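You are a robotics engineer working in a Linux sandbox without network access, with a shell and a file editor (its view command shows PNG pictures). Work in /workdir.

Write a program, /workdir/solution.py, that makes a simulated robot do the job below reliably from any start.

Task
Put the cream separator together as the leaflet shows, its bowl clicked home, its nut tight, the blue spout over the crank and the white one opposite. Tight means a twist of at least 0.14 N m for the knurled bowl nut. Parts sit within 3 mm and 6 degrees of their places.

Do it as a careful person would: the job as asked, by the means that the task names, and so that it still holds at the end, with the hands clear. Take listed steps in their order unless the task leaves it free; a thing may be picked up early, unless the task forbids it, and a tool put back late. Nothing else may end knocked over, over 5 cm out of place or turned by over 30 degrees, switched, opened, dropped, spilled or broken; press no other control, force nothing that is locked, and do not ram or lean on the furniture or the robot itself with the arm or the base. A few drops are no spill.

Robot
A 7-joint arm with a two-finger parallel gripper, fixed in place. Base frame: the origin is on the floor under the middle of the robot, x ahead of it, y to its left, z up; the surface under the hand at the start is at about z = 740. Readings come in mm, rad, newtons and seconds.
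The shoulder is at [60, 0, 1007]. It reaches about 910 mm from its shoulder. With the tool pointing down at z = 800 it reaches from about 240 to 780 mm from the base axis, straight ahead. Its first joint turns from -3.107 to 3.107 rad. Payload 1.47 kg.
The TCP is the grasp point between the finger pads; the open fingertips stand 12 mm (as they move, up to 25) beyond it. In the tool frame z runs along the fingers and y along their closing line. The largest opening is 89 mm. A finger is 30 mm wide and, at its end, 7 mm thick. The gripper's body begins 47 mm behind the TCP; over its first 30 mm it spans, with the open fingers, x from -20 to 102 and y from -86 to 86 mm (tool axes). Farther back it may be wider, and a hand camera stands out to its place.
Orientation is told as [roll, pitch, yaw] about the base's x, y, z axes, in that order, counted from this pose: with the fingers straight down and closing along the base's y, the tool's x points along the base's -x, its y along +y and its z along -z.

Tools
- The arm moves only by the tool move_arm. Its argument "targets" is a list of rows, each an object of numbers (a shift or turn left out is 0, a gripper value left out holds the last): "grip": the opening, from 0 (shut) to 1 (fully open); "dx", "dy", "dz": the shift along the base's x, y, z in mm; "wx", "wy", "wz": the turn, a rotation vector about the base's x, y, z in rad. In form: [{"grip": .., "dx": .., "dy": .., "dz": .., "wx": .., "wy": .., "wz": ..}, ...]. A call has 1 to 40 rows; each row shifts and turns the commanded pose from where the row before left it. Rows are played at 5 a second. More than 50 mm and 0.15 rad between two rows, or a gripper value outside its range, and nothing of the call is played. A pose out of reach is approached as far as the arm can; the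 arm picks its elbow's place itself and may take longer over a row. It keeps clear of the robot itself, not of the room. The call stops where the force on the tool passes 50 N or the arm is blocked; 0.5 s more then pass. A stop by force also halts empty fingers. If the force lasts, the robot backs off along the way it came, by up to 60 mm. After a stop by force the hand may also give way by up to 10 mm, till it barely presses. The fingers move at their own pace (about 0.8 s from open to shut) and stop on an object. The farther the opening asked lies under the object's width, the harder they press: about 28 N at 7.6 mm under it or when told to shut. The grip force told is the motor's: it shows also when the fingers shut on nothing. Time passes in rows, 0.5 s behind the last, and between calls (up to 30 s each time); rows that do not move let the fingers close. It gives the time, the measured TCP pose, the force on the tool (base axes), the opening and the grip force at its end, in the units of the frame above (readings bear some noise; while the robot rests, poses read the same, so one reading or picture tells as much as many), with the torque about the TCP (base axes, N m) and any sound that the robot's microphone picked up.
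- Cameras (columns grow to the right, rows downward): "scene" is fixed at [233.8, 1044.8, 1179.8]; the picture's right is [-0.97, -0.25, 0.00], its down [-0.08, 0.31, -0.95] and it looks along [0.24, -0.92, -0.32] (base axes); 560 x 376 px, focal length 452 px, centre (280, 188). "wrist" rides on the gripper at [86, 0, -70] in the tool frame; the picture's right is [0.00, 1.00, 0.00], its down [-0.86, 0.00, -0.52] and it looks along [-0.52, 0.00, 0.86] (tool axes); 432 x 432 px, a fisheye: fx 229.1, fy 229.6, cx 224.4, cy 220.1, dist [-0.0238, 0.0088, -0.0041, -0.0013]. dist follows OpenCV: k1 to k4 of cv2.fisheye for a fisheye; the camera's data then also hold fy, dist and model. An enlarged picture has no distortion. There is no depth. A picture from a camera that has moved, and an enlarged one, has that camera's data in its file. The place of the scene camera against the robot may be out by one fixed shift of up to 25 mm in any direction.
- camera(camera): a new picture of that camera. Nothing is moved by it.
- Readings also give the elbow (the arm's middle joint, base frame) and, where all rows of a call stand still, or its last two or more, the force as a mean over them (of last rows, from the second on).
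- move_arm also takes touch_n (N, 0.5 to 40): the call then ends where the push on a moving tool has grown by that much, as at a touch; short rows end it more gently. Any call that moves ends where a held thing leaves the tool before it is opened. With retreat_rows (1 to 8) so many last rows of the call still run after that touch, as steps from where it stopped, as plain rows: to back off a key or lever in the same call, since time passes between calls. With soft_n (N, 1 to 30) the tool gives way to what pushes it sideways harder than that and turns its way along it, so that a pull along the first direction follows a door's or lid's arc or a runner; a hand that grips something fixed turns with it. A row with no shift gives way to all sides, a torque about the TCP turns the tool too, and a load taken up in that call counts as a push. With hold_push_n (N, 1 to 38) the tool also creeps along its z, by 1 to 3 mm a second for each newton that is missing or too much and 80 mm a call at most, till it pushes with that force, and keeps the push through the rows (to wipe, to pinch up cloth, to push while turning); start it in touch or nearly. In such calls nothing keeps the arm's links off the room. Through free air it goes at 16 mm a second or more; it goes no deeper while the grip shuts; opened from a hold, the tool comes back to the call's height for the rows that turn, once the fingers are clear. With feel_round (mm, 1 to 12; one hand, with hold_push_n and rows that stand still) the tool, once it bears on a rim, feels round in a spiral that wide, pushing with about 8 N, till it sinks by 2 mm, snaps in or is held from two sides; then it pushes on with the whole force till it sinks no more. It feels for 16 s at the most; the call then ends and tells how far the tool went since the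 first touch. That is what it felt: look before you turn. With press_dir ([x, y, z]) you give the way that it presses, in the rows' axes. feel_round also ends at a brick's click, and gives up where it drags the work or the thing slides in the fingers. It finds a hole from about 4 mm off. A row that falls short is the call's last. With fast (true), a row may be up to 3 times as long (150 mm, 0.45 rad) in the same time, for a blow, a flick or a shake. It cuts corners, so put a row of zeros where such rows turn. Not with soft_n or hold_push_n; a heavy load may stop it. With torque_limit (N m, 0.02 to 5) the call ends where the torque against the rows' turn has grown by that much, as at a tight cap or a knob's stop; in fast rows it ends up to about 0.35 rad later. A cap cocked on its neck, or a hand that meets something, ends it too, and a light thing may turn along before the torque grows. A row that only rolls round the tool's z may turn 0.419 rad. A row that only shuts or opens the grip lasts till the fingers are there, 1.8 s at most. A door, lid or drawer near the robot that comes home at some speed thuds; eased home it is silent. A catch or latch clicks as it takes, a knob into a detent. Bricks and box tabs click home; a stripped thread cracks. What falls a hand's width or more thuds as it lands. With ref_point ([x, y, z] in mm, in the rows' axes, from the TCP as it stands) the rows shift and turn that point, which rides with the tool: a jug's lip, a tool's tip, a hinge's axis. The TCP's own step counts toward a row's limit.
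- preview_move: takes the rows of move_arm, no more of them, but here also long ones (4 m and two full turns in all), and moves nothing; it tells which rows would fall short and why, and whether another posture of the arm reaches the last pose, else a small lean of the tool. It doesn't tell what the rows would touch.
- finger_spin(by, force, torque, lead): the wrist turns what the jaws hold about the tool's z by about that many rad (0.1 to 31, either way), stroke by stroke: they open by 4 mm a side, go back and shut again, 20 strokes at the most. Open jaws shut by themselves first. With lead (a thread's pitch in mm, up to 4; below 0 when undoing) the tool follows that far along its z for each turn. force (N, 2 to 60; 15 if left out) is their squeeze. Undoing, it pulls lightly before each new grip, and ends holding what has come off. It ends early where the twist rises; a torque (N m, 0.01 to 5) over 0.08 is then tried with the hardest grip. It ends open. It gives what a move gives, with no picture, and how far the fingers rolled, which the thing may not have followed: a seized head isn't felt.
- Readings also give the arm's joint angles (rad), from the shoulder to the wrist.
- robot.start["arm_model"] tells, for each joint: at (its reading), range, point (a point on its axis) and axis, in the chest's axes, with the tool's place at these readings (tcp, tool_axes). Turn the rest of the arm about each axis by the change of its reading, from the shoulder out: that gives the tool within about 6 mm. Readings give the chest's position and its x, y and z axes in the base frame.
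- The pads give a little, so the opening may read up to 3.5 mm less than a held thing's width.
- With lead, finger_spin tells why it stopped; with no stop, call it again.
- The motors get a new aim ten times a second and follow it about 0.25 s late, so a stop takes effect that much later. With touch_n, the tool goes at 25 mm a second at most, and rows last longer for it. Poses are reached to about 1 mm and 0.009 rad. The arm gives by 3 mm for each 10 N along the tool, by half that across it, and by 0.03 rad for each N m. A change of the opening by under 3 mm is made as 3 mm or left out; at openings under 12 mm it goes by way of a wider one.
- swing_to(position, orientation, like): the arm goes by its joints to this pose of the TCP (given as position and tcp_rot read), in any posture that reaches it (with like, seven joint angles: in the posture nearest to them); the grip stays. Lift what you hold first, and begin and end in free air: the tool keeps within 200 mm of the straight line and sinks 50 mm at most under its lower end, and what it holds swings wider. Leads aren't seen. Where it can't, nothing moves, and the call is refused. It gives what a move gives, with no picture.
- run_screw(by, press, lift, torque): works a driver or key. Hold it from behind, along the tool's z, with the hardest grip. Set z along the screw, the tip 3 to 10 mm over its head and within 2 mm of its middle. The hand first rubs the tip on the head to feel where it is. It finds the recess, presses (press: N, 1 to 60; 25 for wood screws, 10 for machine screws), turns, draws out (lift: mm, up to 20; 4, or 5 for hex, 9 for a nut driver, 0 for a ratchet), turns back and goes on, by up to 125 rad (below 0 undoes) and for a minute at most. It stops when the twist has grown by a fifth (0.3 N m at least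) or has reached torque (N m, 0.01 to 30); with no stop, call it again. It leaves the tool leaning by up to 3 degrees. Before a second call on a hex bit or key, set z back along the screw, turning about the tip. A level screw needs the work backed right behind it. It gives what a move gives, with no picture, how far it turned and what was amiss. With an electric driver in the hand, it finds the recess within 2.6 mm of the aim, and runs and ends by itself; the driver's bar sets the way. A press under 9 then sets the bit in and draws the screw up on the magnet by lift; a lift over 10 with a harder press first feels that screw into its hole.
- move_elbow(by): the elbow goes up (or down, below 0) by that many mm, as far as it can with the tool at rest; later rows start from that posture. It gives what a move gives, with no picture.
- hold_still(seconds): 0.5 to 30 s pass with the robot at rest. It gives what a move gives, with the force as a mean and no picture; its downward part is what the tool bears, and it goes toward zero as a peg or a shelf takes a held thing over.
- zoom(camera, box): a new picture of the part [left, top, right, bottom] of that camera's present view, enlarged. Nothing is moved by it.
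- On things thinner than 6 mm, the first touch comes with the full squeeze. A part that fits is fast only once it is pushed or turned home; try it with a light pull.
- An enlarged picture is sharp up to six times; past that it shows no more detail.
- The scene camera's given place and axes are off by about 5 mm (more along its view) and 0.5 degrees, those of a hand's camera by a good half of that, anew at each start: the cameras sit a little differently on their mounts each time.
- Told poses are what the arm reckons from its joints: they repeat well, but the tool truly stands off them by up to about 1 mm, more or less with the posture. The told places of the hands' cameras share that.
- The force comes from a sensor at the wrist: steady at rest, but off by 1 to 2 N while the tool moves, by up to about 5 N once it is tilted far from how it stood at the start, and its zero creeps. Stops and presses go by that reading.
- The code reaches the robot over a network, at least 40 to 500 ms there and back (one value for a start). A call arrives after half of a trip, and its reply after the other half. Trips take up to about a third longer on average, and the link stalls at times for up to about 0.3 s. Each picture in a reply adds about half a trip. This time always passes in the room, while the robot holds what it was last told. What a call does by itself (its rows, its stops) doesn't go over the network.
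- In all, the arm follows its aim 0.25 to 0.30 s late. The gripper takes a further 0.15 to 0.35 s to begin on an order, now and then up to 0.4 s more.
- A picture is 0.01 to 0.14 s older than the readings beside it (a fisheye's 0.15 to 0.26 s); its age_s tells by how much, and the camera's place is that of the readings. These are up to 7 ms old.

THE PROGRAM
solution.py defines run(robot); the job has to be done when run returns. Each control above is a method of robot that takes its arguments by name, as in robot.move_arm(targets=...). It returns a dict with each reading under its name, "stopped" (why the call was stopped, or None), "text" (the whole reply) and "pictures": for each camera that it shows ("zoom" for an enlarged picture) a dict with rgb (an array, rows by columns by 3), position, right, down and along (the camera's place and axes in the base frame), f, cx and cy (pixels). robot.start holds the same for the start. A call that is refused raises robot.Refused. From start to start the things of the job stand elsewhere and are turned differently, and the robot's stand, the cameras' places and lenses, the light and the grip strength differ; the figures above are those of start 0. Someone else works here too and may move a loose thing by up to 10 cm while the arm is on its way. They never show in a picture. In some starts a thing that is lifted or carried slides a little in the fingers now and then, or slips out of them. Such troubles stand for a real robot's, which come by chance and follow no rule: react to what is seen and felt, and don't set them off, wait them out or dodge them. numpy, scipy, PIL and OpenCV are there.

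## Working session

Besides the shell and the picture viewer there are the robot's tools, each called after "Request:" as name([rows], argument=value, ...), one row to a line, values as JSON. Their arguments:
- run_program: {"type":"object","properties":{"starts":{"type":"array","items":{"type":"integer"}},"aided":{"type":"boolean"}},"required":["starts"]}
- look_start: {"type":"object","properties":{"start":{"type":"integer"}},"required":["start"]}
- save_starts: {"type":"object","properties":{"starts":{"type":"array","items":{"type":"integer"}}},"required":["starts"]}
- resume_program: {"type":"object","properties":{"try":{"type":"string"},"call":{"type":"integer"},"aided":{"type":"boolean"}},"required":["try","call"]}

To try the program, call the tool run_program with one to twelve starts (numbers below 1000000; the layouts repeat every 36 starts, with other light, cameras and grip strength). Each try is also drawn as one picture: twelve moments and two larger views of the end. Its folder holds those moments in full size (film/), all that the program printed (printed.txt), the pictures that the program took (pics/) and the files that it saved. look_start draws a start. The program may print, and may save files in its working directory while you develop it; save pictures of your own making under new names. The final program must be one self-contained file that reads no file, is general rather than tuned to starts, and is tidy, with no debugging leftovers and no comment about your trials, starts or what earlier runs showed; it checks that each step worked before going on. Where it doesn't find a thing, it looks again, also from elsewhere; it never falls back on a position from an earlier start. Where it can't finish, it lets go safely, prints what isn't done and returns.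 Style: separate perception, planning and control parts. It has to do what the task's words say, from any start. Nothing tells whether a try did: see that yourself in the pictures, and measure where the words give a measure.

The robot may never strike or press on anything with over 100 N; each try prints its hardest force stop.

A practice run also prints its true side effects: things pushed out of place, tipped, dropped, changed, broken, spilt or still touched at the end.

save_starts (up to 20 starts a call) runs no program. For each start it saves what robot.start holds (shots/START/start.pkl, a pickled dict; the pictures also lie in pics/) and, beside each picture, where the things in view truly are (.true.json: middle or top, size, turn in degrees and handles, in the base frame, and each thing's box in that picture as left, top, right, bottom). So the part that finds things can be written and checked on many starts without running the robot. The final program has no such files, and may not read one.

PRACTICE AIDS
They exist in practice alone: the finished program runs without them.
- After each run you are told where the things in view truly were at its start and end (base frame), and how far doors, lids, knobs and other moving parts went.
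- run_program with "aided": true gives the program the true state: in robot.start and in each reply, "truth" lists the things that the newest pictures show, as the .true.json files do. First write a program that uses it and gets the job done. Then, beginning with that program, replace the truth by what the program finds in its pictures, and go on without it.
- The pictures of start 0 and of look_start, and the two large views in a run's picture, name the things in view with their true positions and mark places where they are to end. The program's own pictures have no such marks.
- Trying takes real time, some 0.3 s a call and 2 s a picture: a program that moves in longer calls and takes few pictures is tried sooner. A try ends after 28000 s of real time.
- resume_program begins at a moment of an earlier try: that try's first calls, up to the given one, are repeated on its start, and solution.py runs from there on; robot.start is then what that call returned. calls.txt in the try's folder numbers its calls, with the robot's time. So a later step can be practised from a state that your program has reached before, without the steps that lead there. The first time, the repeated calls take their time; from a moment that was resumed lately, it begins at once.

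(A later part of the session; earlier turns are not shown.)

```bash
cd /workdir; for s in 20 21 22 23 24 25; do echo "=== $s"; grep "^SURVEY\|CALIBR\|^ON .*spout\|OFF .*spout\|HELD .*spout\|SEE .*spout" runs/072_start$s/trace.txt | cut -c1-760 | awk '/^HELD/{if(last!=$2){print $2,$NF}; last=$2; next} /^SEE/{print $1,$2,$(NF-8),$(NF-7),$(NF-6),$NF;next} {print}'; done; sed -n '/===== 15/,$p' runs/072_start23/trace.txt | cut -c1-200 | head -30
```

```text
=== 20
SURVEY {'body': 1} -> body [526  54   0] t0 0.45
CALIBRATED [529.08  49.98 740.  ] 0.92 [ 3.22 -0.1   0.33] [3.28 2.37 0.3 ]
SURVEY {'base': 1, 'ring': 1, 'carrier': 1, 'disc': 7, 'top disc': 1, 'hood': 1, 'nut': 1, 'white spout': 1, 'blue spout': 1, 'chamber': 1, 'float': 1, 'tank': 1, 'plug': 1} -> ring [405 304  12] t0 0.60; blue spout [ 501 -373    0] t0 0.55; nut [348 389   0] t0 0.53; white spout [ 392 -201    0] t0 0.52; top disc [595 292  25] t0 0.49; float [662 122   0] t0 0.46; disc [507 499  25] t0 0.45; chamber [ 634 -148    0] t0 0.44; plug [597 222  12] t0 0.43; tank [ 674 -369    0] t0 0.42; disc [508 429  25] t0 0.41; base [359   8   0] t0 0.41; disc [592 431  25] t0 0.41; disc [510 359  25] t0 0.40; disc [590 501  25] t0 0.40; hood [356 144   0] t0 0.38; disc [511 290  25] t0 0.35; disc [593 362  25] t0 0.35; carrier [704   6   0] t0 0.34
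SEE white 5.0 moved [ 0.90
SEE white 5.0 moved [ 0.81
white 4.9
ON white spout [0.16 1.51 0.1 ] tilt 0.3 yaw 1.5 share 0.86
SEE blue -146.5 moved [ 0.77
SEE blue -146.5 moved [ 0.83
blue -146.5
ON blue spout [ 0.26  0.15 -0.2 ] tilt 0.4 yaw -0.5 share 0.76
=== 21
SURVEY {'body': 1} -> body [527 -52   0] t0 0.33
CALIBRATED [529.42 -50.75 740.  ] 0.91 [ 0.03  0.2  -4.24] [-2.09  1.51  1.24]
SURVEY {'base': 1, 'ring': 1, 'carrier': 1, 'disc': 7, 'top disc': 1, 'hood': 1, 'nut': 1, 'white spout': 1, 'blue spout': 1, 'chamber': 1, 'float': 1, 'tank': 1, 'plug': 1} -> ring [351 221  12] t0 0.63; white spout [ 391 -274    0] t0 0.55; blue spout [ 469 -482    0] t0 0.51; nut [389 310   0] t0 0.43; float [674 -52   0] t0 0.43; top disc [596 167  25] t0 0.42; chamber [ 618 -257    0] t0 0.40; disc [625 304  25] t0 0.40; base [400 -69   0] t0 0.39; disc [529 253  25] t0 0.39; disc [514 184  25] t0 0.38; disc [610 236  25] t0 0.38; tank [ 649 -426    0] t0 0.38; hood [368  64   0] t0 0.37; disc [543 322  25] t0 0.35; disc [639 373  25] t0 0.34; plug [582  99  12] t0 0.33; disc [557 390  25] t0 0.33; carrier [753 236   0] t0 0.27
SURVEY {'hood': 1} -> hood [342   1   0] t0 0.38
SEE white yaw 12.5 moved 0.91
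SEE white 12.5 moved [ 0.70
white 12.6
ON white spout [ 0.19 -0.29  0.02] tilt 0.3 yaw -1.0 share 0.84
SEE blue 179.0 moved [ 0.88
SEE blue 179.0 moved [ 0.86
blue 179.2
ON blue spout [-0.25 -0.41 -0.32] tilt 0.3 yaw -1.5 share 0.82
=== 22
SURVEY {'body': 1} -> body [480  54   0] t0 0.43
CALIBRATED [479.65  50.29 740.  ] 0.90 [0.84 2.02 1.85] [ 1.66 -0.29 -0.19]
SURVEY {'base': 1, 'ring': 1, 'carrier': 1, 'disc': 7, 'top disc': 1, 'hood': 1, 'nut': 1, 'white spout': 1, 'blue spout': 1, 'chamber': 1, 'float': 1, 'tank': 1, 'plug': 1} -> ring [332 299  12] t0 0.66; blue spout [ 377 -329    0] t0 0.61; white spout [ 317 -107    0] t0 0.56; float [744 243   0] t0 0.52; top disc [558 295  25] t0 0.52; disc [569 504  25] t0 0.46; disc [485 508  25] t0 0.44; base [363 146   0] t0 0.44; disc [481 439  25] t0 0.44; disc [478 369  25] t0 0.43; disc [565 435  25] t0 0.42; chamber [ 586 -152    0] t0 0.42; tank [ 564 -341    0] t0 0.40; disc [474 299  25] t0 0.40; disc [561 365  25] t0 0.38; plug [555 225  12] t0 0.37; carrier [365 498   0] t0 0.29; hood [710 359   0] t0 0.27
SURVEY {'base': 1, 'ring': 1, 'carrier': 1, 'disc': 7, 'top disc': 1, 'hood': 1, 'nut': 1, 'white spout': 1, 'blue spout': 1, 'chamber': 1, 'float': 1, 'tank': 1, 'plug': 1} -> ring [332 298  12] t0 0.66; blue spout [ 377 -330    0] t0 0.58; white spout [ 317 -107    0] t0 0.57; float [744 243   0] t0 0.54; top disc [558 295  25] t0 0.52; disc [478 369  25] t0 0.45; disc [485 508  25] t0 0.44; disc [569 504  25] t0 0.43; disc [481 439  25] t0 0.43; plug [555 225  12] t0 0.42; disc [474 299  25] t0 0.42; disc [565 434  25] t0 0.42; chamber [ 586 -152    0] t0 0.41; tank [ 564 -342    0] t0 0.41; disc [562 365  25] t0 0.39; base [363 146   0] t0 0.38; hood [709 359   0] t0 0.35; carrier [365 498   0] t0 0.28
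SURVEY {'ring': 1, 'nut': 1} -> ring [474 156   0] t0 0.42; nut [588 201  28] t82 0.15
SURVEY {'ring': 1, 'nut': 1} -> ring [345 284   0] t0 0.61; nut [300 455  14] t79 0.16
SURVEY {'nut': 1} -> nut [429 528  13] t63 0.18
SURVEY {'nut': 1} -> 
SURVEY {'nut': 1} -> nut [ 883 -403   12] t57 0.16
SURVEY {'nut': 1} -> nut [678  -2  16] t85 0.14
SURVEY {'nut': 1} -> nut [ 882 -435   12] t58 0.15
SURVEY {'nut': 1} -> nut [405 654  15] t89 0.14
SURVEY {'nut': 1} -> nut [626 727  17] t90 0.14
SURVEY {'nut': 1} -> 
SURVEY {'nut': 1} -> 
=== 23
SURVEY {'body': 1} -> body [626 -47   0] t0 0.42
CALIBRATED [630.44 -49.67 740.  ] 0.91 [ 0.97 -3.87 -0.89] [-0.77  2.94  1.58]
SURVEY {'base': 1, 'ring': 1, 'carrier': 1, 'disc': 7, 'top disc': 1, 'hood': 1, 'nut': 1, 'white spout': 1, 'blue spout': 1, 'chamber': 1, 'float': 1, 'tank': 1, 'plug': 1} -> ring [502 190  12] t0 0.66; white spout [ 524 -252    0] t0 0.61; blue spout [ 584 -488    0] t0 0.57; float [821 151   0] t0 0.55; nut [439 280   0] t0 0.51; top disc [692 193  25] t0 0.48; disc [692 334  25] t0 0.47; base [493  59   0] t0 0.46; plug [692 123  12] t0 0.45; tank [ 758 -341    0] t0 0.44; disc [692 263  25] t0 0.44; disc [608 334  25] t0 0.43; chamber [757 -58   0] t0 0.42; disc [608 264  25] t0 0.42; disc [608 404  25] t0 0.41; disc [608 194  25] t0 0.41; hood [795 280   0] t0 0.39; carrier [467 -97   0] t0 0.37; disc [692 404  25] t0 0.34
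SEE white yaw 6.0 moved 0.91
SEE white 6.0 moved [ 0.81
white 89.9
ON white spout [0.19 1.17 0.  ] tilt 0.2 yaw 1.0 share 0.87
SEE blue yaw 101.0 moved 0.77
SEE blue yaw 101.0 moved 0.00
SURVEY {'blue spout': 1} -> blue spout [ 526 -430    0] t0 0.61
SEE blue yaw 96.0 moved 0.85
SEE blue yaw 96.0 moved 0.84
blue 96.1
ON blue spout [-0.3   0.07  0.04] tilt 0.1 yaw -0.0 share 0.77
=== 24
SURVEY {'body': 1} -> body [629   0   0] t0 0.43
CALIBRATED [629.86  -0.52 740.  ] 0.87 [2.   0.31 0.31] [-2.36 -1.89 -1.94]
SURVEY {'base': 1, 'ring': 1, 'carrier': 1, 'disc': 7, 'top disc': 1, 'hood': 1, 'nut': 1, 'white spout': 1, 'blue spout': 1, 'chamber': 1, 'float': 1, 'tank': 1, 'plug': 1} -> ring [495 265  12] t0 0.70; white spout [ 539 -134    0] t0 0.61; blue spout [ 538 -454    0] t0 0.57; float [782  22   0] t0 0.50; tank [ 718 -415    0] t0 0.49; top disc [687 234  25] t0 0.49; disc [602 374  25] t0 0.46; disc [687 304  25] t0 0.44; chamber [ 728 -203    0] t0 0.44; disc [603 444  25] t0 0.43; disc [602 304  25] t0 0.43; base [464 107   0] t0 0.43; nut [509 566   0] t0 0.42; plug [687 164  12] t0 0.41; disc [602 234  25] t0 0.41; disc [686 374  25] t0 0.40; disc [686 444  25] t0 0.37; hood [805 380   0] t0 0.35; carrier [523 464   0] t0 0.33
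SURVEY {'nut': 1} -> nut [572 597   0] t0 0.52
SEE white -84.5 moved [ 0.92
SEE white -84.5 moved [ 0.76
white -84.4
ON white spout [-1.1   0.28  0.48] tilt 0.3 yaw 1.5 share 0.82
SEE blue 114.0 moved [ 0.73
SEE blue 114.0 moved [ 0.76
blue -90.5
ON blue spout [0.85 0.84 0.15] tilt 0.6 yaw -2.0 share 0.70
ON blue spout [ 0.51  0.95 -0.31] tilt 1.1 yaw -2.0 share 0.73
=== 25
SURVEY {'body': 1} -> body [479  97   0] t0 0.38
CALIBRATED [479.03  99.6  740.  ] 0.88 [-1.06  0.18 -3.37] [-2.97 -3.54 -1.97]
SURVEY {'base': 1, 'ring': 1, 'carrier': 1, 'disc': 7, 'top disc': 1, 'hood': 1, 'nut': 1, 'white spout': 1, 'blue spout': 1, 'chamber': 1, 'float': 1, 'tank': 1, 'plug': 1} -> white spout [375 -69   0] t0 0.54; disc [437 575  25] t0 0.47; ring [308 307  12] t0 0.43; float [698 284   0] t0 0.41; blue spout [ 294 -336    0] t0 0.40; disc [520 582  25] t0 0.39; top disc [534 371  25] t0 0.37; chamber [625 131   0] t0 0.37; nut [325 633   0] t0 0.35; tank [ 538 -310    0] t0 0.35; base [320 152   0] t0 0.34; hood [319 463   0] t0 0.34; disc [526 512  25] t0 0.33; plug [540 302  12] t0 0.32; disc [440 507  25] t0 0.32; disc [445 438  25] t0 0.31; disc [449 366  25] t0 0.27; disc [527 443  25] t0 0.25; carrier [768 556   8] t16 0.17
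SURVEY {'carrier': 1} -> carrier [490 746  44] t149 0.21
SURVEY {} -> 
SURVEY {'carrier': 1} -> carrier [751 585  27] t104 0.24
SURVEY {'carrier': 1} -> carrier [517 -21   0] t0 0.25
SEE white yaw -137.0 moved 0.90
SEE white -137.0 moved [ 0.77
white 89.0
ON white spout [ 0.65 -0.47  0.14] tilt 0.5 yaw -0.5 share 0.82
SEE blue yaw -38.0 moved 0.73
SEE blue yaw -38.0 moved 0.79
blue -37.9
ON blue spout [ 0.74  0.41 -0.16] tilt 0.7 yaw 2.0 share 0.68
! OFF blue spout [ 0.25  1.   -0.43] tilt 1.4 yaw 2.0 share 0.00
ON blue spout [-0.55  0.06 -1.59] tilt 0.5 yaw 2.0 share 0.72
ON blue spout [-0.12  0.85 -0.84] tilt 1.1 yaw 2.0 share 0.72
===== 15 chamber
GRASP chamber Grasp heading -2.33 (out -0.08) tip -0.15 side 1
 #519 swing {} t955 [668.5, -135.6, 1010.1] F [0.3, 0.0, 0.2] T [0.0, 0.05, -0.01] gap 10.8 0.0 
 #520 move_ {'d': [0.0, 0.0, 0.0], 'g': 15.0} t957 [668.4, -135.3, 1009.9] F [0.1, 0.0, 0.2] T [0.0, 0.03, -0.01] gap 14.7 0.0 mean force: [0.15, 0.08, 0.2]
 #521 move_ {'d': [115.5, 46.3, -123.3]} t959 [783.6, -88.4, 887.3] F [0.5, 0.1, 0.1] T [0.0, 0.09, 0.0] gap 14.7 0.1 
 #522 move_ {'d': [0.0, 0.0, -17.6]} t960 [784.5, -88.5, 872.2] F [0.1, 0.3, 0.8] T [-0.03, 0.03, -0.02] gap 14.7 0.0 
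 #523 picture 141
SEE chamber [756.78 -58.42 741.22] tilt 0.1 yaw 0.0 moved [-0.22 -0.42  1.22] share 0.87
 #524 move_ {'d': [-0.3, -0.4, -41.7]} t963 [783.1, -88.9, 827.1] F [0.3, 0.2, 0.2] T [-0.02, 0.04, -0.01] gap 14.7 0.1 
 #525 move_ {'touch_n': 4, 'd': [0.0, -0.0, -31.2]} t965 [783.3, -88.7, 795.7] F [0.5, 0.3, 0.2] T [-0.03, 0.09, 0.0] gap 14.7 0.0 
 #526 picture 142
SEE chamber [756.17 -58.03 740.04] tilt 0.1 yaw -0.0 moved [-0.61  0.39 -1.18] share 0.90
 #527 move_ {'d': [0.0, 0.0, 0.0], 'g': 0.0} t968 [783.3, -88.7, 795.7] F [0.3, 0.5, 0.1] T [-0.07, 0.05, 0.0] gap 6.4 27.6 mean force: [0.39, 0.39, 0.14]
 #528 move_ {'touch_n': 15, 'd': [0.0, 0.0, 25.0]} t970 [783.7, -89.1, 820.9] F [0.4, -0.1, -0.7] T [0.0, 0.04, 0.0] gap 6.4 27.5 
 #529 move_ {'d': [0.0, 0.0, 35.0]} t972 [783.5, -88.6, 853.4] F [0.3, -0.1, -0.8] T [0.0, 0.02, 0.0] gap 6.4 27.8 
 #530 picture 143
HELD chamber d [-0.01 -0.07 -0.64] w [-0.58 -0.06 -0.25] share 0.88 world [755.5  -57.91 798.09] tilt 0.7 yaw 0.5
Traceback (most recent call last):
  File "solution.py", line 2289, in run
    experiment(job)
    ~~~~~~~~~~^^^^^
  File "solution.py", line 2297, in experiment
    def experiment(job): full(job)
                         ~~~~^^^^^
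  File "solution.py", line 2238, in full
    TAG[0] = kind; print('=====', k, kind); job.mount(kind); checkpoint(job, str(k))
                                            ~~~~~~~~~^^^^^^
  File "solution.py", line 1980, in mount
    self.set_on(thing, rest)
    ~~~~~~~~~~~^^^^^^^^^^^^^
```

```bash
cd /workdir; wc -l dev/src/*.py; cat dev/src/10_geometry.py dev/src/20_models.py
```

```text
   106 dev/src/10_geometry.py
   253 dev/src/20_models.py
   307 dev/src/30_vision.py
   237 dev/src/40_survey.py
   231 dev/src/45_closeup.py
   405 dev/src/50_planning.py
   117 dev/src/60_control.py
   254 dev/src/70_handling.py
   229 dev/src/80_job.py
  2139 total
"""Puts the cream separator together with one arm and its wrist camera.

Perception fits the parts' turned profiles to pictures, planning chooses grasps and ways that keep clear of
what was seen, and control mounts one part after the other, checking each by sight and by touch.
"""

import copy
import math
import time
from collections import Counter, namedtuple

import cv2
import numpy as np
from scipy.spatial.transform import Rotation

# ======================================================================== geometry
# Lengths are in mm, angles in rad, forces in N; places are in the robot's base frame.

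UP = np.array([0.0, 0.0, 1.0])
TOOL_DOWN = np.diag([-1.0, 1.0, -1.0])


def turn(vector):
    return Rotation.from_rotvec(vector).as_matrix()


def turn_vector(matrix):
    return Rotation.from_matrix(matrix).as_rotvec()


def unit(v):
    return v / np.maximum(np.linalg.norm(v, axis=-1, keepdims=True), 1e-9)


def level(angle):
    """The horizontal unit vector of this bearing."""
    return np.array([math.cos(angle), math.sin(angle), 0.0])


def bearing(v):
    return math.atan2(v[1], v[0])


def wrap(angle):
    return (angle + math.pi) % (2 * math.pi) - math.pi


def apart(a, b):
    """The horizontal distance between two places."""
    return math.hypot(a[0] - b[0], a[1] - b[1])


def turn_onto(a, b):
    """The least rotation that brings the unit vector a onto b."""
    axis = np.cross(a, b)
    if np.linalg.norm(axis) < 1e-9 and a @ b < 0:
        axis = np.cross(a, [0.6, 0.8, 0.0])
    return turn(unit(axis) * math.atan2(np.linalg.norm(np.cross(a, b)), a @ b))


def lattice(xs, ys, zs):
    """All points with these coordinates."""
    return np.stack(np.meshgrid(xs, ys, zs), -1).reshape(-1, 3).astype(float)


class Pose:
    """A rigid placement: the origin p and the axes R (as columns)."""

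    def __init__(self, p, R=None):
        self.p = np.array(p, float)
        self.R = np.eye(3) if R is None else np.array(R, float)

    def __matmul__(self, other):
        return Pose(self.p + self.R @ other.p, self.R @ other.R)

    def inverse(self):
        return Pose(-self.R.T @ self.p, self.R.T)

    def apply(self, points):
        return np.asarray(points, float) @ self.R.T + self.p

    def shifted(self, by):
        return Pose(self.p + by, self.R)

    def turned(self, rotation):
        """The same place with the axes turned by a rotation of the base frame."""
        return Pose(self.p, rotation @ self.R)

    @property
    def axis(self):
        return self.R[:, 2]

    @property
    def tilt(self):
        return math.acos(np.clip(self.R[2, 2], -1, 1))


def tool_axes(heading):
    """The tool pointing down, with its x (the camera's side) along this bearing."""
    return turn(UP * (heading + math.pi)) @ TOOL_DOWN


def lean(toward, angle):
    """The rotation that swings downward fingers toward this bearing."""
    return turn(-angle * level(toward + math.pi / 2))


# ======================================================================== the things

class Shape:
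    """A turned part. Its profile runs from the foot up the outside and down the inside, as rows
    (radius, height, rim, colour of the face that follows); a rim shows as no edge (0), as a sharp one (1),
    only at its far side (2) or only from below (3). Attachments are other shapes fixed to it, each with its pose."""

    def __init__(self, rows, attachments=()):
        self.profile = np.array([row[:2] for row in rows] + [rows[0][:2]], float)
        self.rims = [row[:3] for row in rows if row[2]]
        self.colours = [row[3] for row in rows]
        self.attachments = attachments
        self.radius, self.height = self.profile.max(0)

    def hides(self, points, eye):
        """Which points the part itself hides from the eye (all in the part's frame)."""
        start, along = self.profile[:-1], np.diff(self.profile, axis=0)
        length = np.linalg.norm(along, axis=1)
        along = along / length[:, None]
        nr, nz = along[:, 1] + 1e-4, -along[:, 0]
        p, d = points[:, None], unit(eye - points)[:, None]
        h = nr * start[:, 0] + nz * (start[:, 1] - p[..., 2])
        a = nr ** 2 * (d[..., :2] ** 2).sum(-1) - (nz * d[..., 2]) ** 2 + 1e-18
        b = nr ** 2 * (p[..., :2] * d[..., :2]).sum(-1) + h * nz * d[..., 2]
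        c = nr ** 2 * (p[..., :2] ** 2).sum(-1) - h ** 2
        root = np.sqrt(np.maximum(b * b - a * c, 0))
        hidden = np.zeros(len(points), bool)
        for t in ((root - b) / a, (-root - b) / a):
            hit = p + t[..., None] * d
            r, z = np.hypot(hit[..., 0], hit[..., 1]) - start[:, 0], hit[..., 2] - start[:, 1]
            s = r * along[:, 0] + z * along[:, 1]
            hidden |= ((t > 0.8) & (s >= 0) & (s <= length) & (np.abs(r * nr + z * nz) < 0.02)).any(1)
        return hidden

    def edges(self, eye, step):
        """Points and tangents along the rims and the side outlines that the eye sees."""
        points, tangents = [np.zeros((0, 3))], [np.zeros((0, 3))]
        for r, z, rim in self.rims:
            a = np.linspace(0, 2 * math.pi, int(np.clip(2 * math.pi * r / step, 16, 180 / step)), endpoint=False)
            a = a[(rim == 1) | (rim == 2) & (np.cos(a - bearing(eye)) < 0) | (rim == 3) & (eye[2] < z)]
            points.append(np.c_[r * np.cos(a), r * np.sin(a), np.full(len(a), z)])
            tangents.append(np.c_[-np.sin(a), np.cos(a), 0 * a])
        for (r0, z0), (r1, z1) in zip(self.profile[:-1], self.profile[1:]):
            if z1 - z0 < 5 or min(r0, r1) == 0:
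                continue
            cosine = (r0 + (eye[2] - z0) * (r1 - r0) / (z1 - z0)) / max(math.hypot(eye[0], eye[1]), 1e-6)
            if abs(cosine) < 0.9:
                count = int(np.clip((z1 - z0) / step * math.hypot(*unit(eye)[:2]), 1, 24))
                share = (np.arange(count)[:, None] + 0.5) / count
                for side in (-1, 1):
                    out = level(bearing(eye) + side * math.acos(cosine))
                    low, high = r0 * out + z0 * UP, r1 * out + z1 * UP
                    points.append(low + share * (high - low))
                    tangents.append(np.tile(unit(high - low), (count, 1)))
        for shape, pose in self.attachments:
            p, t = shape.edges(pose.inverse().apply(eye), step)
            points.append(pose.apply(p))
            tangents.append(t @ pose.R.T)
        points, tangents = np.vstack(points), np.vstack(tangents)
        seen = ~self.hides(points, eye)
        return points[seen], tangents[seen]

    def patches(self, eye):
        """Points spread over the coloured faces that the eye sees, by colour."""
        found = {}
        for (r0, z0), (r1, z1), colour in zip(self.profile[:-1], self.profile[1:], self.colours):
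            if colour:
                i = np.arange(12)
                share = 0.2 + 0.6 * i / 11
                r = r0 + share * (r1 - r0)
                points = np.c_[r * np.cos(2.4 * i), r * np.sin(2.4 * i), z0 + share * (z1 - z0)]
                found.setdefault(colour, []).append(points)
        for shape, pose in self.attachments:
            for colour, points in shape.patches(pose.inverse().apply(eye)).items():
                found.setdefault(colour, []).append(pose.apply(points))
        found = {colour: np.vstack(points) for colour, points in found.items()}
        found = {colour: points[~self.hides(points, eye)] for colour, points in found.items()}
        return {colour: points for colour, points in found.items() if len(points)}

    def surface(self):
        """Points spread evenly over all faces, by colour; a face that names none counts to the first."""
        along, angles = np.diff(self.profile, axis=0), 2.4 * np.arange(48)
        areas = np.cumsum(np.r_[0, np.linalg.norm(along, axis=1) * (self.profile[:-1, 0] + along[:, 0] / 2)])
        shares = areas[-1] * (np.arange(48) + 0.5) / 48
        r, z = (np.interp(shares, areas, column) for column in self.profile.T)
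        first = next(filter(None, self.colours))
        colours = np.array([self.colours[face] or first for face in np.searchsorted(areas, shares) - 1])
        return {colour: np.c_[r * np.cos(angles), r * np.sin(angles), z][colours == colour] for colour in set(colours)}

    def distance(self, points):
        """How far points (in the part's frame) lie from the part; below zero inside it."""
        start, along = self.profile[:-1], np.diff(self.profile, axis=0)
        offset = np.c_[np.hypot(points[:, 0], points[:, 1]), points[:, 2]][:, None] - start
        share = np.clip((offset * along).sum(2) / (along ** 2).sum(1), 0, 1)
        distance = np.linalg.norm(offset - share[..., None] * along, axis=2).min(1)
        across = offset[..., 1] / (along[:, 1] + 1e-9)
        crossings = ((across >= 0) & (across < 1) & (across * along[:, 0] > offset[..., 0])).sum(1)
        distance = np.where(crossings % 2, -distance, distance)
        for shape, pose in self.attachments:
            distance = np.minimum(distance, shape.distance(pose.inverse().apply(points)))
        return distance

    def skin(self):
        """Points spread over the part's rims."""
        a = np.linspace(0, 2 * math.pi, 16, endpoint=False)
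        points = [np.c_[r * np.cos(a), r * np.sin(a), np.full(16, z)] for r, z in self.profile[:-1] if r > 0]
        return np.vstack(points + [pose.apply(shape.skin()) for shape, pose in self.attachments])

    def lowest(self, R):
        """How far the part reaches under its origin when it is turned by R."""
        r, z = self.profile.T
        return float(np.max(r * math.hypot(R[2, 0], R[2, 1]) - z * R[2, 2]))


class Block:
    """A box that stands on its origin, as an obstacle."""

    def __init__(self, length, width, height):
        self.half = np.array([length, width, height]) / 2

    def distance(self, points):
        beyond = np.abs(points - UP * self.half[2]) - self.half
        return np.linalg.norm(np.maximum(beyond, 0), axis=1) + np.minimum(beyond.max(1), 0)


def rod(start, end, radii, colour):
    """An attachment: a plain rod between two points of a part."""
    start, end = np.array(start, float), np.array(end, float)
    length = float(np.linalg.norm(end - start))
    shape = Shape([(0, 0, 0, None), (radii[0], 0, 0, colour), (radii[1], length, 0, None), (0, length, 0, None)])
    return shape, Pose(start, turn_onto(UP, unit(end - start)))


BOLT = Shape([(0, 0, 0, None), (4.5, 0, 0, None), (4.5, 1.5, 1, "steel"), (0, 1.5, 0, None)])
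BODY_ROWS = [(0, 0, 0, None), (45, 0, 0, None), (45, 10, 0, None), (33, 30, 0, None), (33, 90, 0, None),
             (56, 107.5, 0, "red"), (56, 135, 1, None), (53.3, 135, 1, None), (52, 134, 0, "red"), (52, 115, 0, "red"),
             (11, 115, 0, None), (11, 123, 1, None), (5, 123, 0, None), (5, 139, 1, None), (3, 141, 1, None),
             (0, 141, 0, None)]
WHITE_ROWS = [(50, 0, 0, None), (51, 7.5, 0, None), (56, 7.5, 1, "white"), (56, 45.7, 1, "white"), (53, 46, 0, None),
              (51.9, 44.6, 1, None), (52, 29, 0, None), (48, 29, 0, "white"), (31.1, 47.4, 1, None),
              (31, 45, 0, None), (46, 27, 0, None), (46, 0, 0, None)]
BLUE_ROWS = [(50, 0, 0, None), (51, 7.5, 0, None), (56, 7.5, 1, "blue"), (56.1, 33, 1, None), (53.2, 33.2, 1, None),
             (52, 32, 1, "blue"), (52, 12, 0, None), (48, 12, 0, "blue"), (23.3, 29.4, 1, None), (23.2, 27, 0, None),
             (46, 10, 0, None), (46, 0, 0, None)]
PLUG_ROWS = [(5.8, 22, 0, "amber"), (5.8, 88.5, 0, None), (10.9, 88.5, 1, "black"), (10.9, 100.5, 0, None),
             (10.4, 102.5, 2, None), (7, 104.5, 0, "black"), (0, 104.5, 0, None)]

SHAPES = {
    "body": Shape(BODY_ROWS),
    "base": Shape([(5.3, 0, 0, None), (36, 0, 1, None), (36, 10, 1, "steel"), (29.5, 10, 0, None),
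                   (29.5, 14, 1, "steel"), (9, 14, 0, None), (9, 66, 1, None), (8, 67, 1, None), (4, 67, 0, None),
                   (4, 82, 0, None), (3, 83, 1, None), (0, 83, 0, None), (0, 19, 0, None), (5.3, 19, 0, None)]),
    "ring": Shape([(35, 0, 1, None), (35, 3, 1, "orange"), (30.1, 3, 1, None), (30.1, 0, 0, None)]),
    "carrier": Shape([(26, 0, 3, None), (26, 2.5, 1, "steel"), (16.5, 12, 1, "steel"), (12.5, 12, 0, None),
                      (12.5, 41.5, 0, None), (11.2, 44, 1, None), (9.5, 44, 1, None), (9.5, 0, 0, None)]),
    "disc": Shape([(27, 0, 3, None), (27, 1.5, 1, "steel"), (16.5, 12, 1, "steel"), (13.9, 12, 1, None),
                   (13.2, 11.2, 0, None), (13.2, 9.5, 3, None), (16, 9.5, 0, "steel"), (25.5, 0, 0, None)]),
    "top disc": Shape([(27, 0, 3, None), (27, 1.5, 1, "brass"), (16.5, 12, 1, None), (15.5, 12, 0, "brass"),
                       (15.5, 25, 1, None), (13.1, 25, 1, None), (13.1, 9.5, 3, None), (16, 9.5, 0, "brass"),
                       (25.5, 0, 0, None)]),
    "hood": Shape([(34, 0, 1, None), (34, 31.6, 1, "steel"), (19.4, 46.1, 1, None), (19.4, 57.1, 1, "steel"),
                   (9.6, 57.1, 1, None), (9.6, 52, 0, None), (17, 52, 0, None), (17, 45, 0, None), (31, 31, 0, None),
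                   (31, 0, 3, None)]),
    "nut": Shape([(12, 0, 3, None), (12, 2.5, 0, None), (15.7, 2.5, 1, "brass"), (15.7, 14.5, 1, "brass"),
                  (4.25, 14.5, 1, None), (4.25, 0, 3, "brass")]),
    "white spout": Shape(WHITE_ROWS),
    "blue spout": Shape(BLUE_ROWS),
    "chamber": Shape([(50, 0, 0, None), (51, 7, 0, None), (56, 7, 0, None), (56, 10.2, 1, "steel"),
                      (43.8, 10.2, 0, None), (43.8, 47.2, 1, None), (41, 47.2, 1, None), (40, 46.2, 1, None),
                      (40, 23.2, 0, "steel"), (2.7, 23.2, 1, None), (2.7, 20, 0, None), (46, 7, 0, None)]),
    "float": Shape([(0, 0, 0, "brass"), (30, 0, 0, None), (35, 2, 3, None), (35, 6.2, 1, "brass"), (6.5, 9, 0, None),
                    (6.5, 20.2, 1, None), (5.5, 21.2, 1, None), (0, 21.2, 0, None)]),
    "tank": Shape([(7, 0, 0, None), (39, 0, 0, None), (39, 8, 0, None), (46, 9, 0, None), (72.6, 39.2, 1, None),
                   (79.3, 87, 1, None), (77.5, 88, 0, None), (75, 88, 1, "steel"), (69, 40, 0, "steel"),
                   (44, 12, 1, None), (10.9, 12, 0, None), (10.9, 32, 1, None), (7.9, 32, 1, None), (7, 30, 0, None)]),
    "plug": Shape([(0, 0, 0, None), (4.5, 0, 0, None), (5.8, 2, 1, None)] + PLUG_ROWS),
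}

# The same things as they show while they stand in their places: a socket hides the plug's foot.
STANDING = dict(SHAPES, plug=Shape([(0, 22, 0, None)] + PLUG_ROWS))

# The same things with what shows how they are turned: the crank and the tubes lie along their x.
MARKED = {
    "body": Shape(BODY_ROWS, [(BOLT, Pose([x, y, 9.5])) for x in (-56, 56) for y in (-46, 46)]
                  + [rod((58, 0, 65), (84, 0, 65), (8, 8), "black")]),
    "white spout": Shape(WHITE_ROWS, [rod((58, 0, 33.7), (124, 0, 28.4), (9.3, 7.5), "white")]),
    "blue spout": Shape(BLUE_ROWS, [rod((58, 0, 20.8), (124, 0, 14.9), (7.45, 5.95), "blue")]),
}

# The same things with all that the hand has to keep clear of.
OUTLINES = dict(MARKED, body=Shape(BODY_ROWS, [(Block(140, 116, 11), Pose([0, 0, 0])),
                                               (Block(56, 60, 100), Pose([32, 0, 0])),
                                               (Block(30, 20, 76), Pose([72, 0, 0])),
                                               (Block(50, 28, 32), Pose([108, 0, 0]))]))

# The ring on the round block that fills it; four ribs of that block bear the ring.
RING_ON_STAND = Shape([(0, -12, 0, None), (27, -12, 0, None), (27, 3, 0, None), (0, 3, 0, None)],
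                      [(SHAPES["ring"], Pose([0, 0, 0]))])
STAND = Shape([(0, 0, 0, None), (35, 0, 0, None), (35, 12, 0, None), (27, 15, 0, None), (0, 15, 0, None)])
PEG = Shape([(0, 0, 0, None), (15, 0, 0, None), (15, 35, 0, None), (10, 41, 0, None), (0, 41, 0, None)])

# How high over the table a part's foot is while it waits on its peg or stand.
REST_HEIGHT = {"ring": 12.0, "disc": 25.0, "top disc": 25.0, "plug": 12.0}
RACK_HEIGHT = 12.0
TABLE_Z = 740.0

# The tilts at which a part comes to rest when it has fallen over on the open table, and when it lies against something.
FALLEN_TILTS = {"base": [1.99], "carrier": [1.9], "disc": [2.8, math.pi], "top disc": [2.03, math.pi],
                "hood": [1.57, 2.09, math.pi], "nut": [1.57, math.pi], "float": [2.67], "plug": [1.51]}
PROPPED_TILTS = [1.0, 1.3, 1.6, 1.9, 2.25, 2.6]

# The parts in the leaflet's order.
ORDER = (["base", "ring", "carrier"] + ["disc"] * 7
         + ["top disc", "hood", "nut", "white spout", "blue spout", "chamber", "float", "tank", "plug"])

# Where a part belongs: the height of its foot over the table when it is home and when it first meets
# a close fit on its way down, its tube's turn from the crank, and how proud it stands till it is made fast.
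Seat = namedtuple("Seat", "home entry turn proud", defaults=(0.0, 0.0))
SEATS = {
    "base": Seat(123.0, 141, proud=1.7),
    "ring": Seat(133.2, 140),
    "carrier": Seat(137.2, 190),
    "disc": Seat(140.0, 172),
    "top disc": Seat(160.8, 172),
    "hood": Seat(136.2, 143),
    "nut": Seat(194.0, 206, proud=7.4),
    "white spout": Seat(127.8, 136, turn=math.pi),
    "blue spout": Seat(166.0, 174),
    "chamber": Seat(192.0, 200),
    "float": Seat(214.7, 239),
    "tank": Seat(231.0, 239),
    "plug": Seat(243.2, 263),
}
DISC_PITCH = 3.0
THREAD_PITCH = 1.25


def is_fallen(pose):
    return pose.tilt > 0.9


def is_on_machine(pose):
    return bool(pose.p[2] > TABLE_Z + 110)


def model_of(kind):
    return MARKED.get(kind, SHAPES[kind])


def shapes_at(pose):
    """The shapes that show of things at rest in such a pose."""
    return SHAPES if is_fallen(pose) else STANDING
```

```bash
cd /workdir; cat dev/src/30_vision.py
```

```text
# ======================================================================== perception: pictures and fits

MOUNT = Pose([86.0, 0.0, -70.0], Rotation.from_matrix(
    np.array([[0, 1, 0], [-0.8555, 0, -0.5178], [-0.5178, 0, 0.8555]]).T).as_matrix())


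def finger_reach(gap):
    """How far the fingertips stand beyond the TCP; they swing forward as they shut."""
    return math.sqrt(55.0 ** 2 - (gap / 2 - 9.0) ** 2) - 30.0


def sample(image, uv, method=cv2.INTER_LINEAR):
    flat = np.clip(uv.reshape(-1, 2), -9, 9999)
    block = np.zeros((len(flat) // 256 + 1, 256, 2), np.float32)
    block.reshape(-1, 2)[:len(flat)] = flat
    values = cv2.remap(image, block, None, method, borderMode=cv2.BORDER_REPLICATE)
    return values.reshape(-1, *image.shape[2:])[:len(flat)].reshape(uv.shape[:-1] + image.shape[2:])


def ramp(values, low, high):
    return np.clip((values - low) / (high - low), 0, 1)


class Rig:
    """What is known of the wrist camera: the fixed offset of its told poses from the arm's,
    how it really sits on its mount, and how the table's wood looks to it."""

    def __init__(self):
        self.offset = np.zeros(6)
        self.seat = Pose([0, 0, 0])
        self.woods = []

    def mount_pose(self, told):
        return Pose(told.p - self.offset[:3], turn(-self.offset[3:]) @ told.R)


class Picture:
    """An undistorted picture of the wrist camera (whose x is right, y down and z along)."""

    def __init__(self, data, rig, tool, gap):
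        self.rgb, self.rig, self.gap = np.asarray(data["rgb"]), rig, gap
        self.f, self.centre = data["f"], np.array([data["cx"], data["cy"]]) - 0.5
        axes = np.array([data["right"], data["down"], data["along"]], float).T
        self.told = Pose(data["position"], Rotation.from_matrix(axes).as_matrix())
        expected = tool @ MOUNT
        self.offset = np.r_[self.told.p - expected.p, turn_vector(self.told.R @ expected.R.T)]
        self.place()
        self.tone = cv2.GaussianBlur(np.sqrt(self.rgb.astype(np.float32) + 8), (0, 0), 0.9)
        self.cache, self.heeded = {}, np.ones(self.rgb.shape[:2], np.float32)

    def without(self, outlines):
        """A copy in which no edge or colour is heeded where it shows one of these things (each a set of points)."""
        other = copy.copy(self)
        other.cache, other.heeded = {}, self.heeded.copy()
        for points in outlines:
            if self.shows(points).any():
                hull = cv2.convexHull(np.int32(np.clip(self.project(points), -9999, 9999)))
                cv2.fillConvexPoly(other.heeded, hull, 0)
        other.heeded = cv2.erode(other.heeded, np.ones((9, 9)))
        return other

    def place(self):
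        """Sets the camera's and the tool's pose by the rig's present calibration."""
        mount = self.rig.mount_pose(self.told)
        self.camera, self.tool = mount @ self.rig.seat, mount @ MOUNT.inverse()

    def project(self, points, camera=None):
        camera = camera or self.camera
        local = (points - camera.p) @ camera.R
        return self.centre + self.f * local[..., :2] / np.maximum(local[..., 2:], 1e-3)

    def normals(self, points, tangents):
        along = unit(self.project(points + 0.1 * tangents) - self.project(points))
        return np.stack([-along[..., 1], along[..., 0]], -1)

    def scale(self, point):
        """Pixels for each mm at this place."""
        return self.f / max((point - self.camera.p) @ self.camera.axis, 1.0)

    def finger_depths(self):
        """For each pixel, how far along the view a finger is met."""
        if "fingers" not in self.cache:
            rows, columns = np.mgrid[:self.rgb.shape[0]:2, :self.rgb.shape[1]:2]
            camera = self.tool.inverse() @ self.camera
            rays = np.dstack([(np.dstack([columns, rows]) - self.centre) / self.f, np.ones(rows.shape)]) @ camera.R.T
            tip, half, depths = finger_reach(self.gap), self.gap / 2, np.full(rows.shape, 1e4, np.float32)
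            for side in (-1, 1):
                for outer, end in ((half + 9, tip + 0.5), (half + 24, tip - 30)):
                    a = (np.array([-16, side * (half - 0.3), -60]) - camera.p) / (rays + 1e-9)
                    b = (np.array([16, side * outer, end]) - camera.p) / (rays + 1e-9)
                    enter = np.minimum(a, b).max(-1)
                    depths = np.where(enter < np.maximum(a, b).min(-1), np.minimum(enter, depths), depths)
            depths = cv2.resize(cv2.erode(depths.astype(np.float32), np.ones((2, 2))), self.rgb.shape[1::-1],
                                interpolation=cv2.INTER_NEAREST)
            self.cache["fingers"] = np.pad(depths[4:-4, 4:-4], 4)
        return self.cache["fingers"]

    def shows(self, points):
        """Which points lie inside the picture and not behind a finger."""
        depth = (points - self.camera.p) @ self.camera.axis
        return (depth > 10) & (depth < sample(self.finger_depths(), self.project(points), cv2.INTER_NEAREST))

    def probe(self, image, points, shifts):
        """An image's values at the points (columns) under each of the shifts (rows), and which are in view."""
        own, moved = np.float32((points - self.camera.p) @ self.camera.R), np.float32(shifts @ self.camera.R)
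        x, y, depth = (np.add.outer(moved[:, k], own[:, k]) for k in range(3))
        scale = np.float32(self.f) / np.maximum(depth, np.float32(10))
        u, v = x * scale + np.float32(self.centre[0]), y * scale + np.float32(self.centre[1])
        seen = (depth > 10) & (depth < cv2.remap(self.finger_depths(), u, v, cv2.INTER_NEAREST))
        return cv2.remap(image, u, v, cv2.INTER_LINEAR), seen

    def grain(self, blur):
        """Where thin edges lie and how they run (as cos and sin of twice their normal's angle)."""
        blur = round(max(blur, 1.0) * 2) / 2
        if "edges" not in self.cache:
            gx, gy = cv2.Sobel(self.tone, -1, 1, 0) / 8, cv2.Sobel(self.tone, -1, 0, 1) / 8
            field = np.dstack([(gx * gx - gy * gy).sum(2), (2 * gx * gy).sum(2)])
            power = np.linalg.norm(field, axis=2) + 1e-9
            ridge = (power / cv2.dilate(power, np.ones((3, 3)))) ** 2
            self.cache["edges"] = field * (self.heeded * ridge / (power + 0.15 ** 2))[..., None]
        if blur not in self.cache:
            self.cache[blur] = cv2.GaussianBlur(self.cache["edges"], (0, 0), blur) * (1.6 * blur)
        return self.cache[blur]

    def tints(self):
        """Each pixel's log ratios red/green and blue/green, and its log brightness."""
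        if "tints" not in self.cache:
            light = np.log(cv2.GaussianBlur(self.rgb.astype(np.float32), (0, 0), 1.0) + 6)
            self.cache["tints"] = np.dstack([light[..., 0] - light[..., 1], light[..., 2] - light[..., 1],
                                             light.max(2)])
        return self.cache["tints"]

    def colour(self, name):
        """How well each pixel goes with a named colour (0 to 1), judged against the table's wood."""
        if name not in self.cache:
            red, blue, light = np.moveaxis(self.tints() - np.median(self.rig.woods, axis=0), 2, 0)
            neutral = ramp(blue - red, 0.08, 0.2) * ramp(blue - red, 1.0, 0.75)
            rules = {
                "steel": lambda: neutral * ramp(light, -1.9, -1.5),
                "white": lambda: neutral * ramp(light, -0.35, -0.1),
                "black": lambda: ramp(light, -0.7, -1.1) * ramp(blue - red, -0.2, 0.0),
                "blue": lambda: ramp(blue - red, 0.7, 1.0),
                "brass": lambda: ramp(blue, -0.35, -0.6) * ramp(red + 0.8 * blue, 0.2, 0.0),
                "amber": lambda: ramp(blue - red, -0.35, -0.6),
                "orange": lambda: ramp(red, 0.3, 0.5) * ramp(blue, -0.05, -0.2) * ramp(red + 0.8 * blue, -0.1, 0.1),
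                "red": lambda: ramp(red, 0.2, 0.4) * ramp(blue, -0.15, 0.05),
                "wood": lambda: ramp(blue - red, 0.2, 0.1) * ramp(np.abs(red + 0.8 * blue), 0.2, 0.1),
            }
            self.cache[name] = np.float32(self.heeded * rules[name]())
        return self.cache[name]

    def nearest_edges(self, points, tangents, spread):
        """For each model point: the likeliest edge point across it, the normal, and how clear that edge is."""
        uv, normal = self.project(points), self.normals(points, tangents)
        along = normal[:, ::-1] * [1, -1]
        steps = np.arange(-int(2.5 * spread + 3), int(2.5 * spread + 3) + 1)
        line = uv[:, None] + steps[:, None] * normal[:, None]
        tone = sum(sample(self.tone, line + k * along[:, None]) for k in (-2, 0, 2)) / 3
        slope = np.linalg.norm(tone[:, 2:] - tone[:, :-2], axis=2) / 2
        middle = slope[:, 1:-1]
        worth = ((middle >= slope[:, :-2]) & (middle > slope[:, 2:])) * middle / (middle + 0.15)
        worth = worth * np.exp(-0.5 * (steps[2:-2] / spread) ** 2)
        best = worth.argmax(1)
        a, b, c = (slope[np.arange(len(best)), best + k] for k in range(3))
        offset = steps[best + 2] + np.clip(0.5 * (a - c) / np.minimum(a - 2 * b + c, -1e-6), -0.5, 0.5)
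        return uv + offset[:, None] * normal, normal, (worth.max(1) > 0) * b ** 2 / (b ** 2 + 0.1 ** 2)


def edge_model(shape, pose, picture, step):
    """The edges of a part at this pose that its own body does not hide, in the base frame."""
    points, tangents = shape.edges(pose.inverse().apply(picture.camera.p), step)
    return pose.apply(points), tangents @ pose.R.T


def match(shape, pose, shifts, pictures, tolerance):
    """For each shift of the pose: how well the part's edges and its colours agree with the pictures,
    and how many pictures' worth of it is in view."""
    edge, colour, edge_count, colour_count = np.zeros((4, len(shifts)))
    for picture in pictures:
        if not picture.shows(pose.apply([0, 0, shape.height / 2]) + shifts).any() and len(pictures) > 1:
            continue
        points, tangents = edge_model(shape, pose, picture, max(3.0, 2.5 * tolerance))
        if len(points) < 10:
            continue
        nx, ny = np.float32(picture.normals(points, tangents).T)
        grain, seen = picture.probe(picture.grain(tolerance * picture.scale(pose.p)), points, shifts)
        agreement = np.clip(grain[..., 0] * (nx * nx - ny * ny) + grain[..., 1] * 2 * nx * ny, -1, 1)
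        edge += (agreement * seen).mean(1)
        edge_count += seen.mean(1)
        patches = shape.surface() if is_fallen(pose) else shape.patches(pose.inverse().apply(picture.camera.p))
        for name, spots in patches.items():
            likeness, seen = picture.probe(picture.colour(name), pose.apply(spots), shifts)
            colour += (likeness * seen).mean(1) / len(patches)
            colour_count += seen.mean(1) / len(patches)
    colour = np.where(colour_count > 0.05, colour / np.maximum(colour_count, 0.05), 0.5)
    return edge / np.maximum(edge_count, 0.8), colour, edge_count


def contrast(shape, pose, pictures):
    """How much more the colour of a plain part shows just inside its outline than just outside it."""
    step, count = 0.0, 0.0
    for picture in pictures:
        if picture.shows(pose.apply([[0, 0, 0], [0, 0, shape.height]])).any():
            points, _ = shape.edges(pose.inverse().apply(picture.camera.p), 3.0)
            sides = np.array([pose.apply(points * [scale, scale, 1]) for scale in (0.75, 1.25)])
            inside, outside = sample(picture.colour(max(filter(None, shape.colours))), picture.project(sides))
            share = picture.shows(sides).all(0) / max(len(points), 1)
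            step, count = step + (inside - outside) @ share, count + share.sum()
    return step / max(count, 0.8)


def square(reach, step):
    """Horizontal shifts on a grid."""
    line = np.arange(-reach, reach + step / 2, step)
    return np.stack(np.meshgrid(line, line, [0.0]), -1).reshape(-1, 3)


def best_shift(shape, pose, shifts, pictures, tolerance):
    """The best of the shifted poses, and its score."""
    edge, colour, _ = match(shape, pose, shifts, pictures, tolerance)
    score = edge * (0.25 + 0.75 * colour)
    return pose.shifted(shifts[score.argmax()]), float(score.max())


def solve_edges(residuals, weights, x, slack, scale):
    """One robust step for parameters x that are expected within their slack of zero."""
    free = np.flatnonzero(slack)
    r = residuals(x)
    jacobian = np.array([(residuals(x + np.eye(len(x))[k] * slack[k] * 1e-3) - r) * 1e3 for k in free]).T
    step = np.zeros(len(free))
    for _ in range(6):
        w = weights / (1 + ((r + jacobian @ step) / scale) ** 2) / (2 * scale) ** 2
        step = -np.linalg.solve(jacobian.T @ (jacobian * w[:, None]) + np.eye(len(free)),
                                jacobian.T @ (w * r) + x[free] / slack[free])
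    x = x.copy()
    x[free] += step * slack[free]
    return x


def observe(shape, pose, picture, spread):
    """Model points (in the part's frame) with the picture's edges that are nearest to them."""
    points, tangents = edge_model(shape, pose, picture, 1.5)
    seen = picture.shows(points)
    points, tangents = points[seen], tangents[seen]
    return (pose.inverse().apply(points),) + picture.nearest_edges(points, tangents, spread)


def fit(shape, pose, pictures, slack, reach=1.5):
    """Refines a pose on the pictures' edges. Slack holds how far it may be off (three shifts, three turns about
    its own axes); reach is how far edges are looked for. Gives the pose and the share of the edges that were found."""
    slack, pivot = np.array(slack, float), pose.apply([0, 0, shape.height / 2])

    def moved(x):
        rotation = turn(pose.R @ x[3:])
        return Pose(pivot + x[:3] + rotation @ (pose.p - pivot), rotation @ pose.R)

    def residuals(x):
        at = moved(x)
        return np.concatenate([((picture.project(at.apply(local)) - found) * normal).sum(1)
                               for picture, (local, found, normal, _) in zip(pictures, seen)])

    x = np.zeros(6)
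    widest = max(reach * np.median([picture.scale(pivot) for picture in pictures]), 2.0)
    for spread in np.geomspace(widest, 1.5, 5):
        seen = [observe(shape, moved(x), picture, spread) for picture in pictures]
        weights = np.concatenate([entry[3] for entry in seen])
        if len(weights) < 20:
            return pose, 0.0
        x = solve_edges(residuals, weights, x, slack, 0.5 * spread)
    return moved(x), float(np.mean(weights * np.exp(-0.5 * (residuals(x) / 1.3) ** 2)))


def calibrate(rig, shape, pose, pictures):
    """Finds how the camera sits on its mount from pictures of one upright thing, taken from several sides.
    Gives that thing's pose and the share of its edges that were found."""
    rig.offset = np.mean([picture.offset for picture in pictures], axis=0)
    mounts = [rig.mount_pose(picture.told) for picture in pictures]
    slack = np.r_[20, 20, 0, 3, 3, 3, [0.005] * 3, [0.12] * (3 * len(pictures))]

    def cameras(x):
        seat = Pose(x[3:6], turn(x[6:9]))
        return [(mount @ seat).shifted(x[9 + 3 * k:12 + 3 * k]) for k, mount in enumerate(mounts)]

    def residuals(x):
        return np.concatenate([((picture.project(pose.apply(local) + x[:3], camera) - found) * normal).sum(1)
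                               for picture, camera, (local, found, normal, _) in zip(pictures, cameras(x), seen)])

    x = np.zeros(len(slack))
    seen = []
    for picture in pictures:
        picture.place()
        starts = [best_shift(shape, pose.shifted(UP * rise), square(16, 1.0), [picture], 0.7)[0]
                  for rise in range(-15, 16, 3)]
        alone, _ = max((fit(shape, start, [picture], [5, 5, 5, 0, 0, 0]) for start in starts), key=lambda entry: entry[1])
        seen.append(observe(shape, alone, picture, 1.5))
    for spread in (12, 4, 2, 1.5, 1.5):
        weights = np.concatenate([entry[3] for entry in seen])
        x = solve_edges(residuals, weights, x, slack, 0.5 * spread)
        if spread < 4:
            for picture, camera in zip(pictures, cameras(x)):
                picture.camera = camera
            seen = [observe(shape, pose.shifted(x[:3]), picture, spread) for picture in pictures]
    weights = np.concatenate([entry[3] for entry in seen])
    rig.seat = Pose(x[3:6], turn(x[6:9]))
    return pose.shifted(x[:3]), float(np.mean(weights * np.exp(-0.5 * (residuals(x) / 1.3) ** 2)))
```

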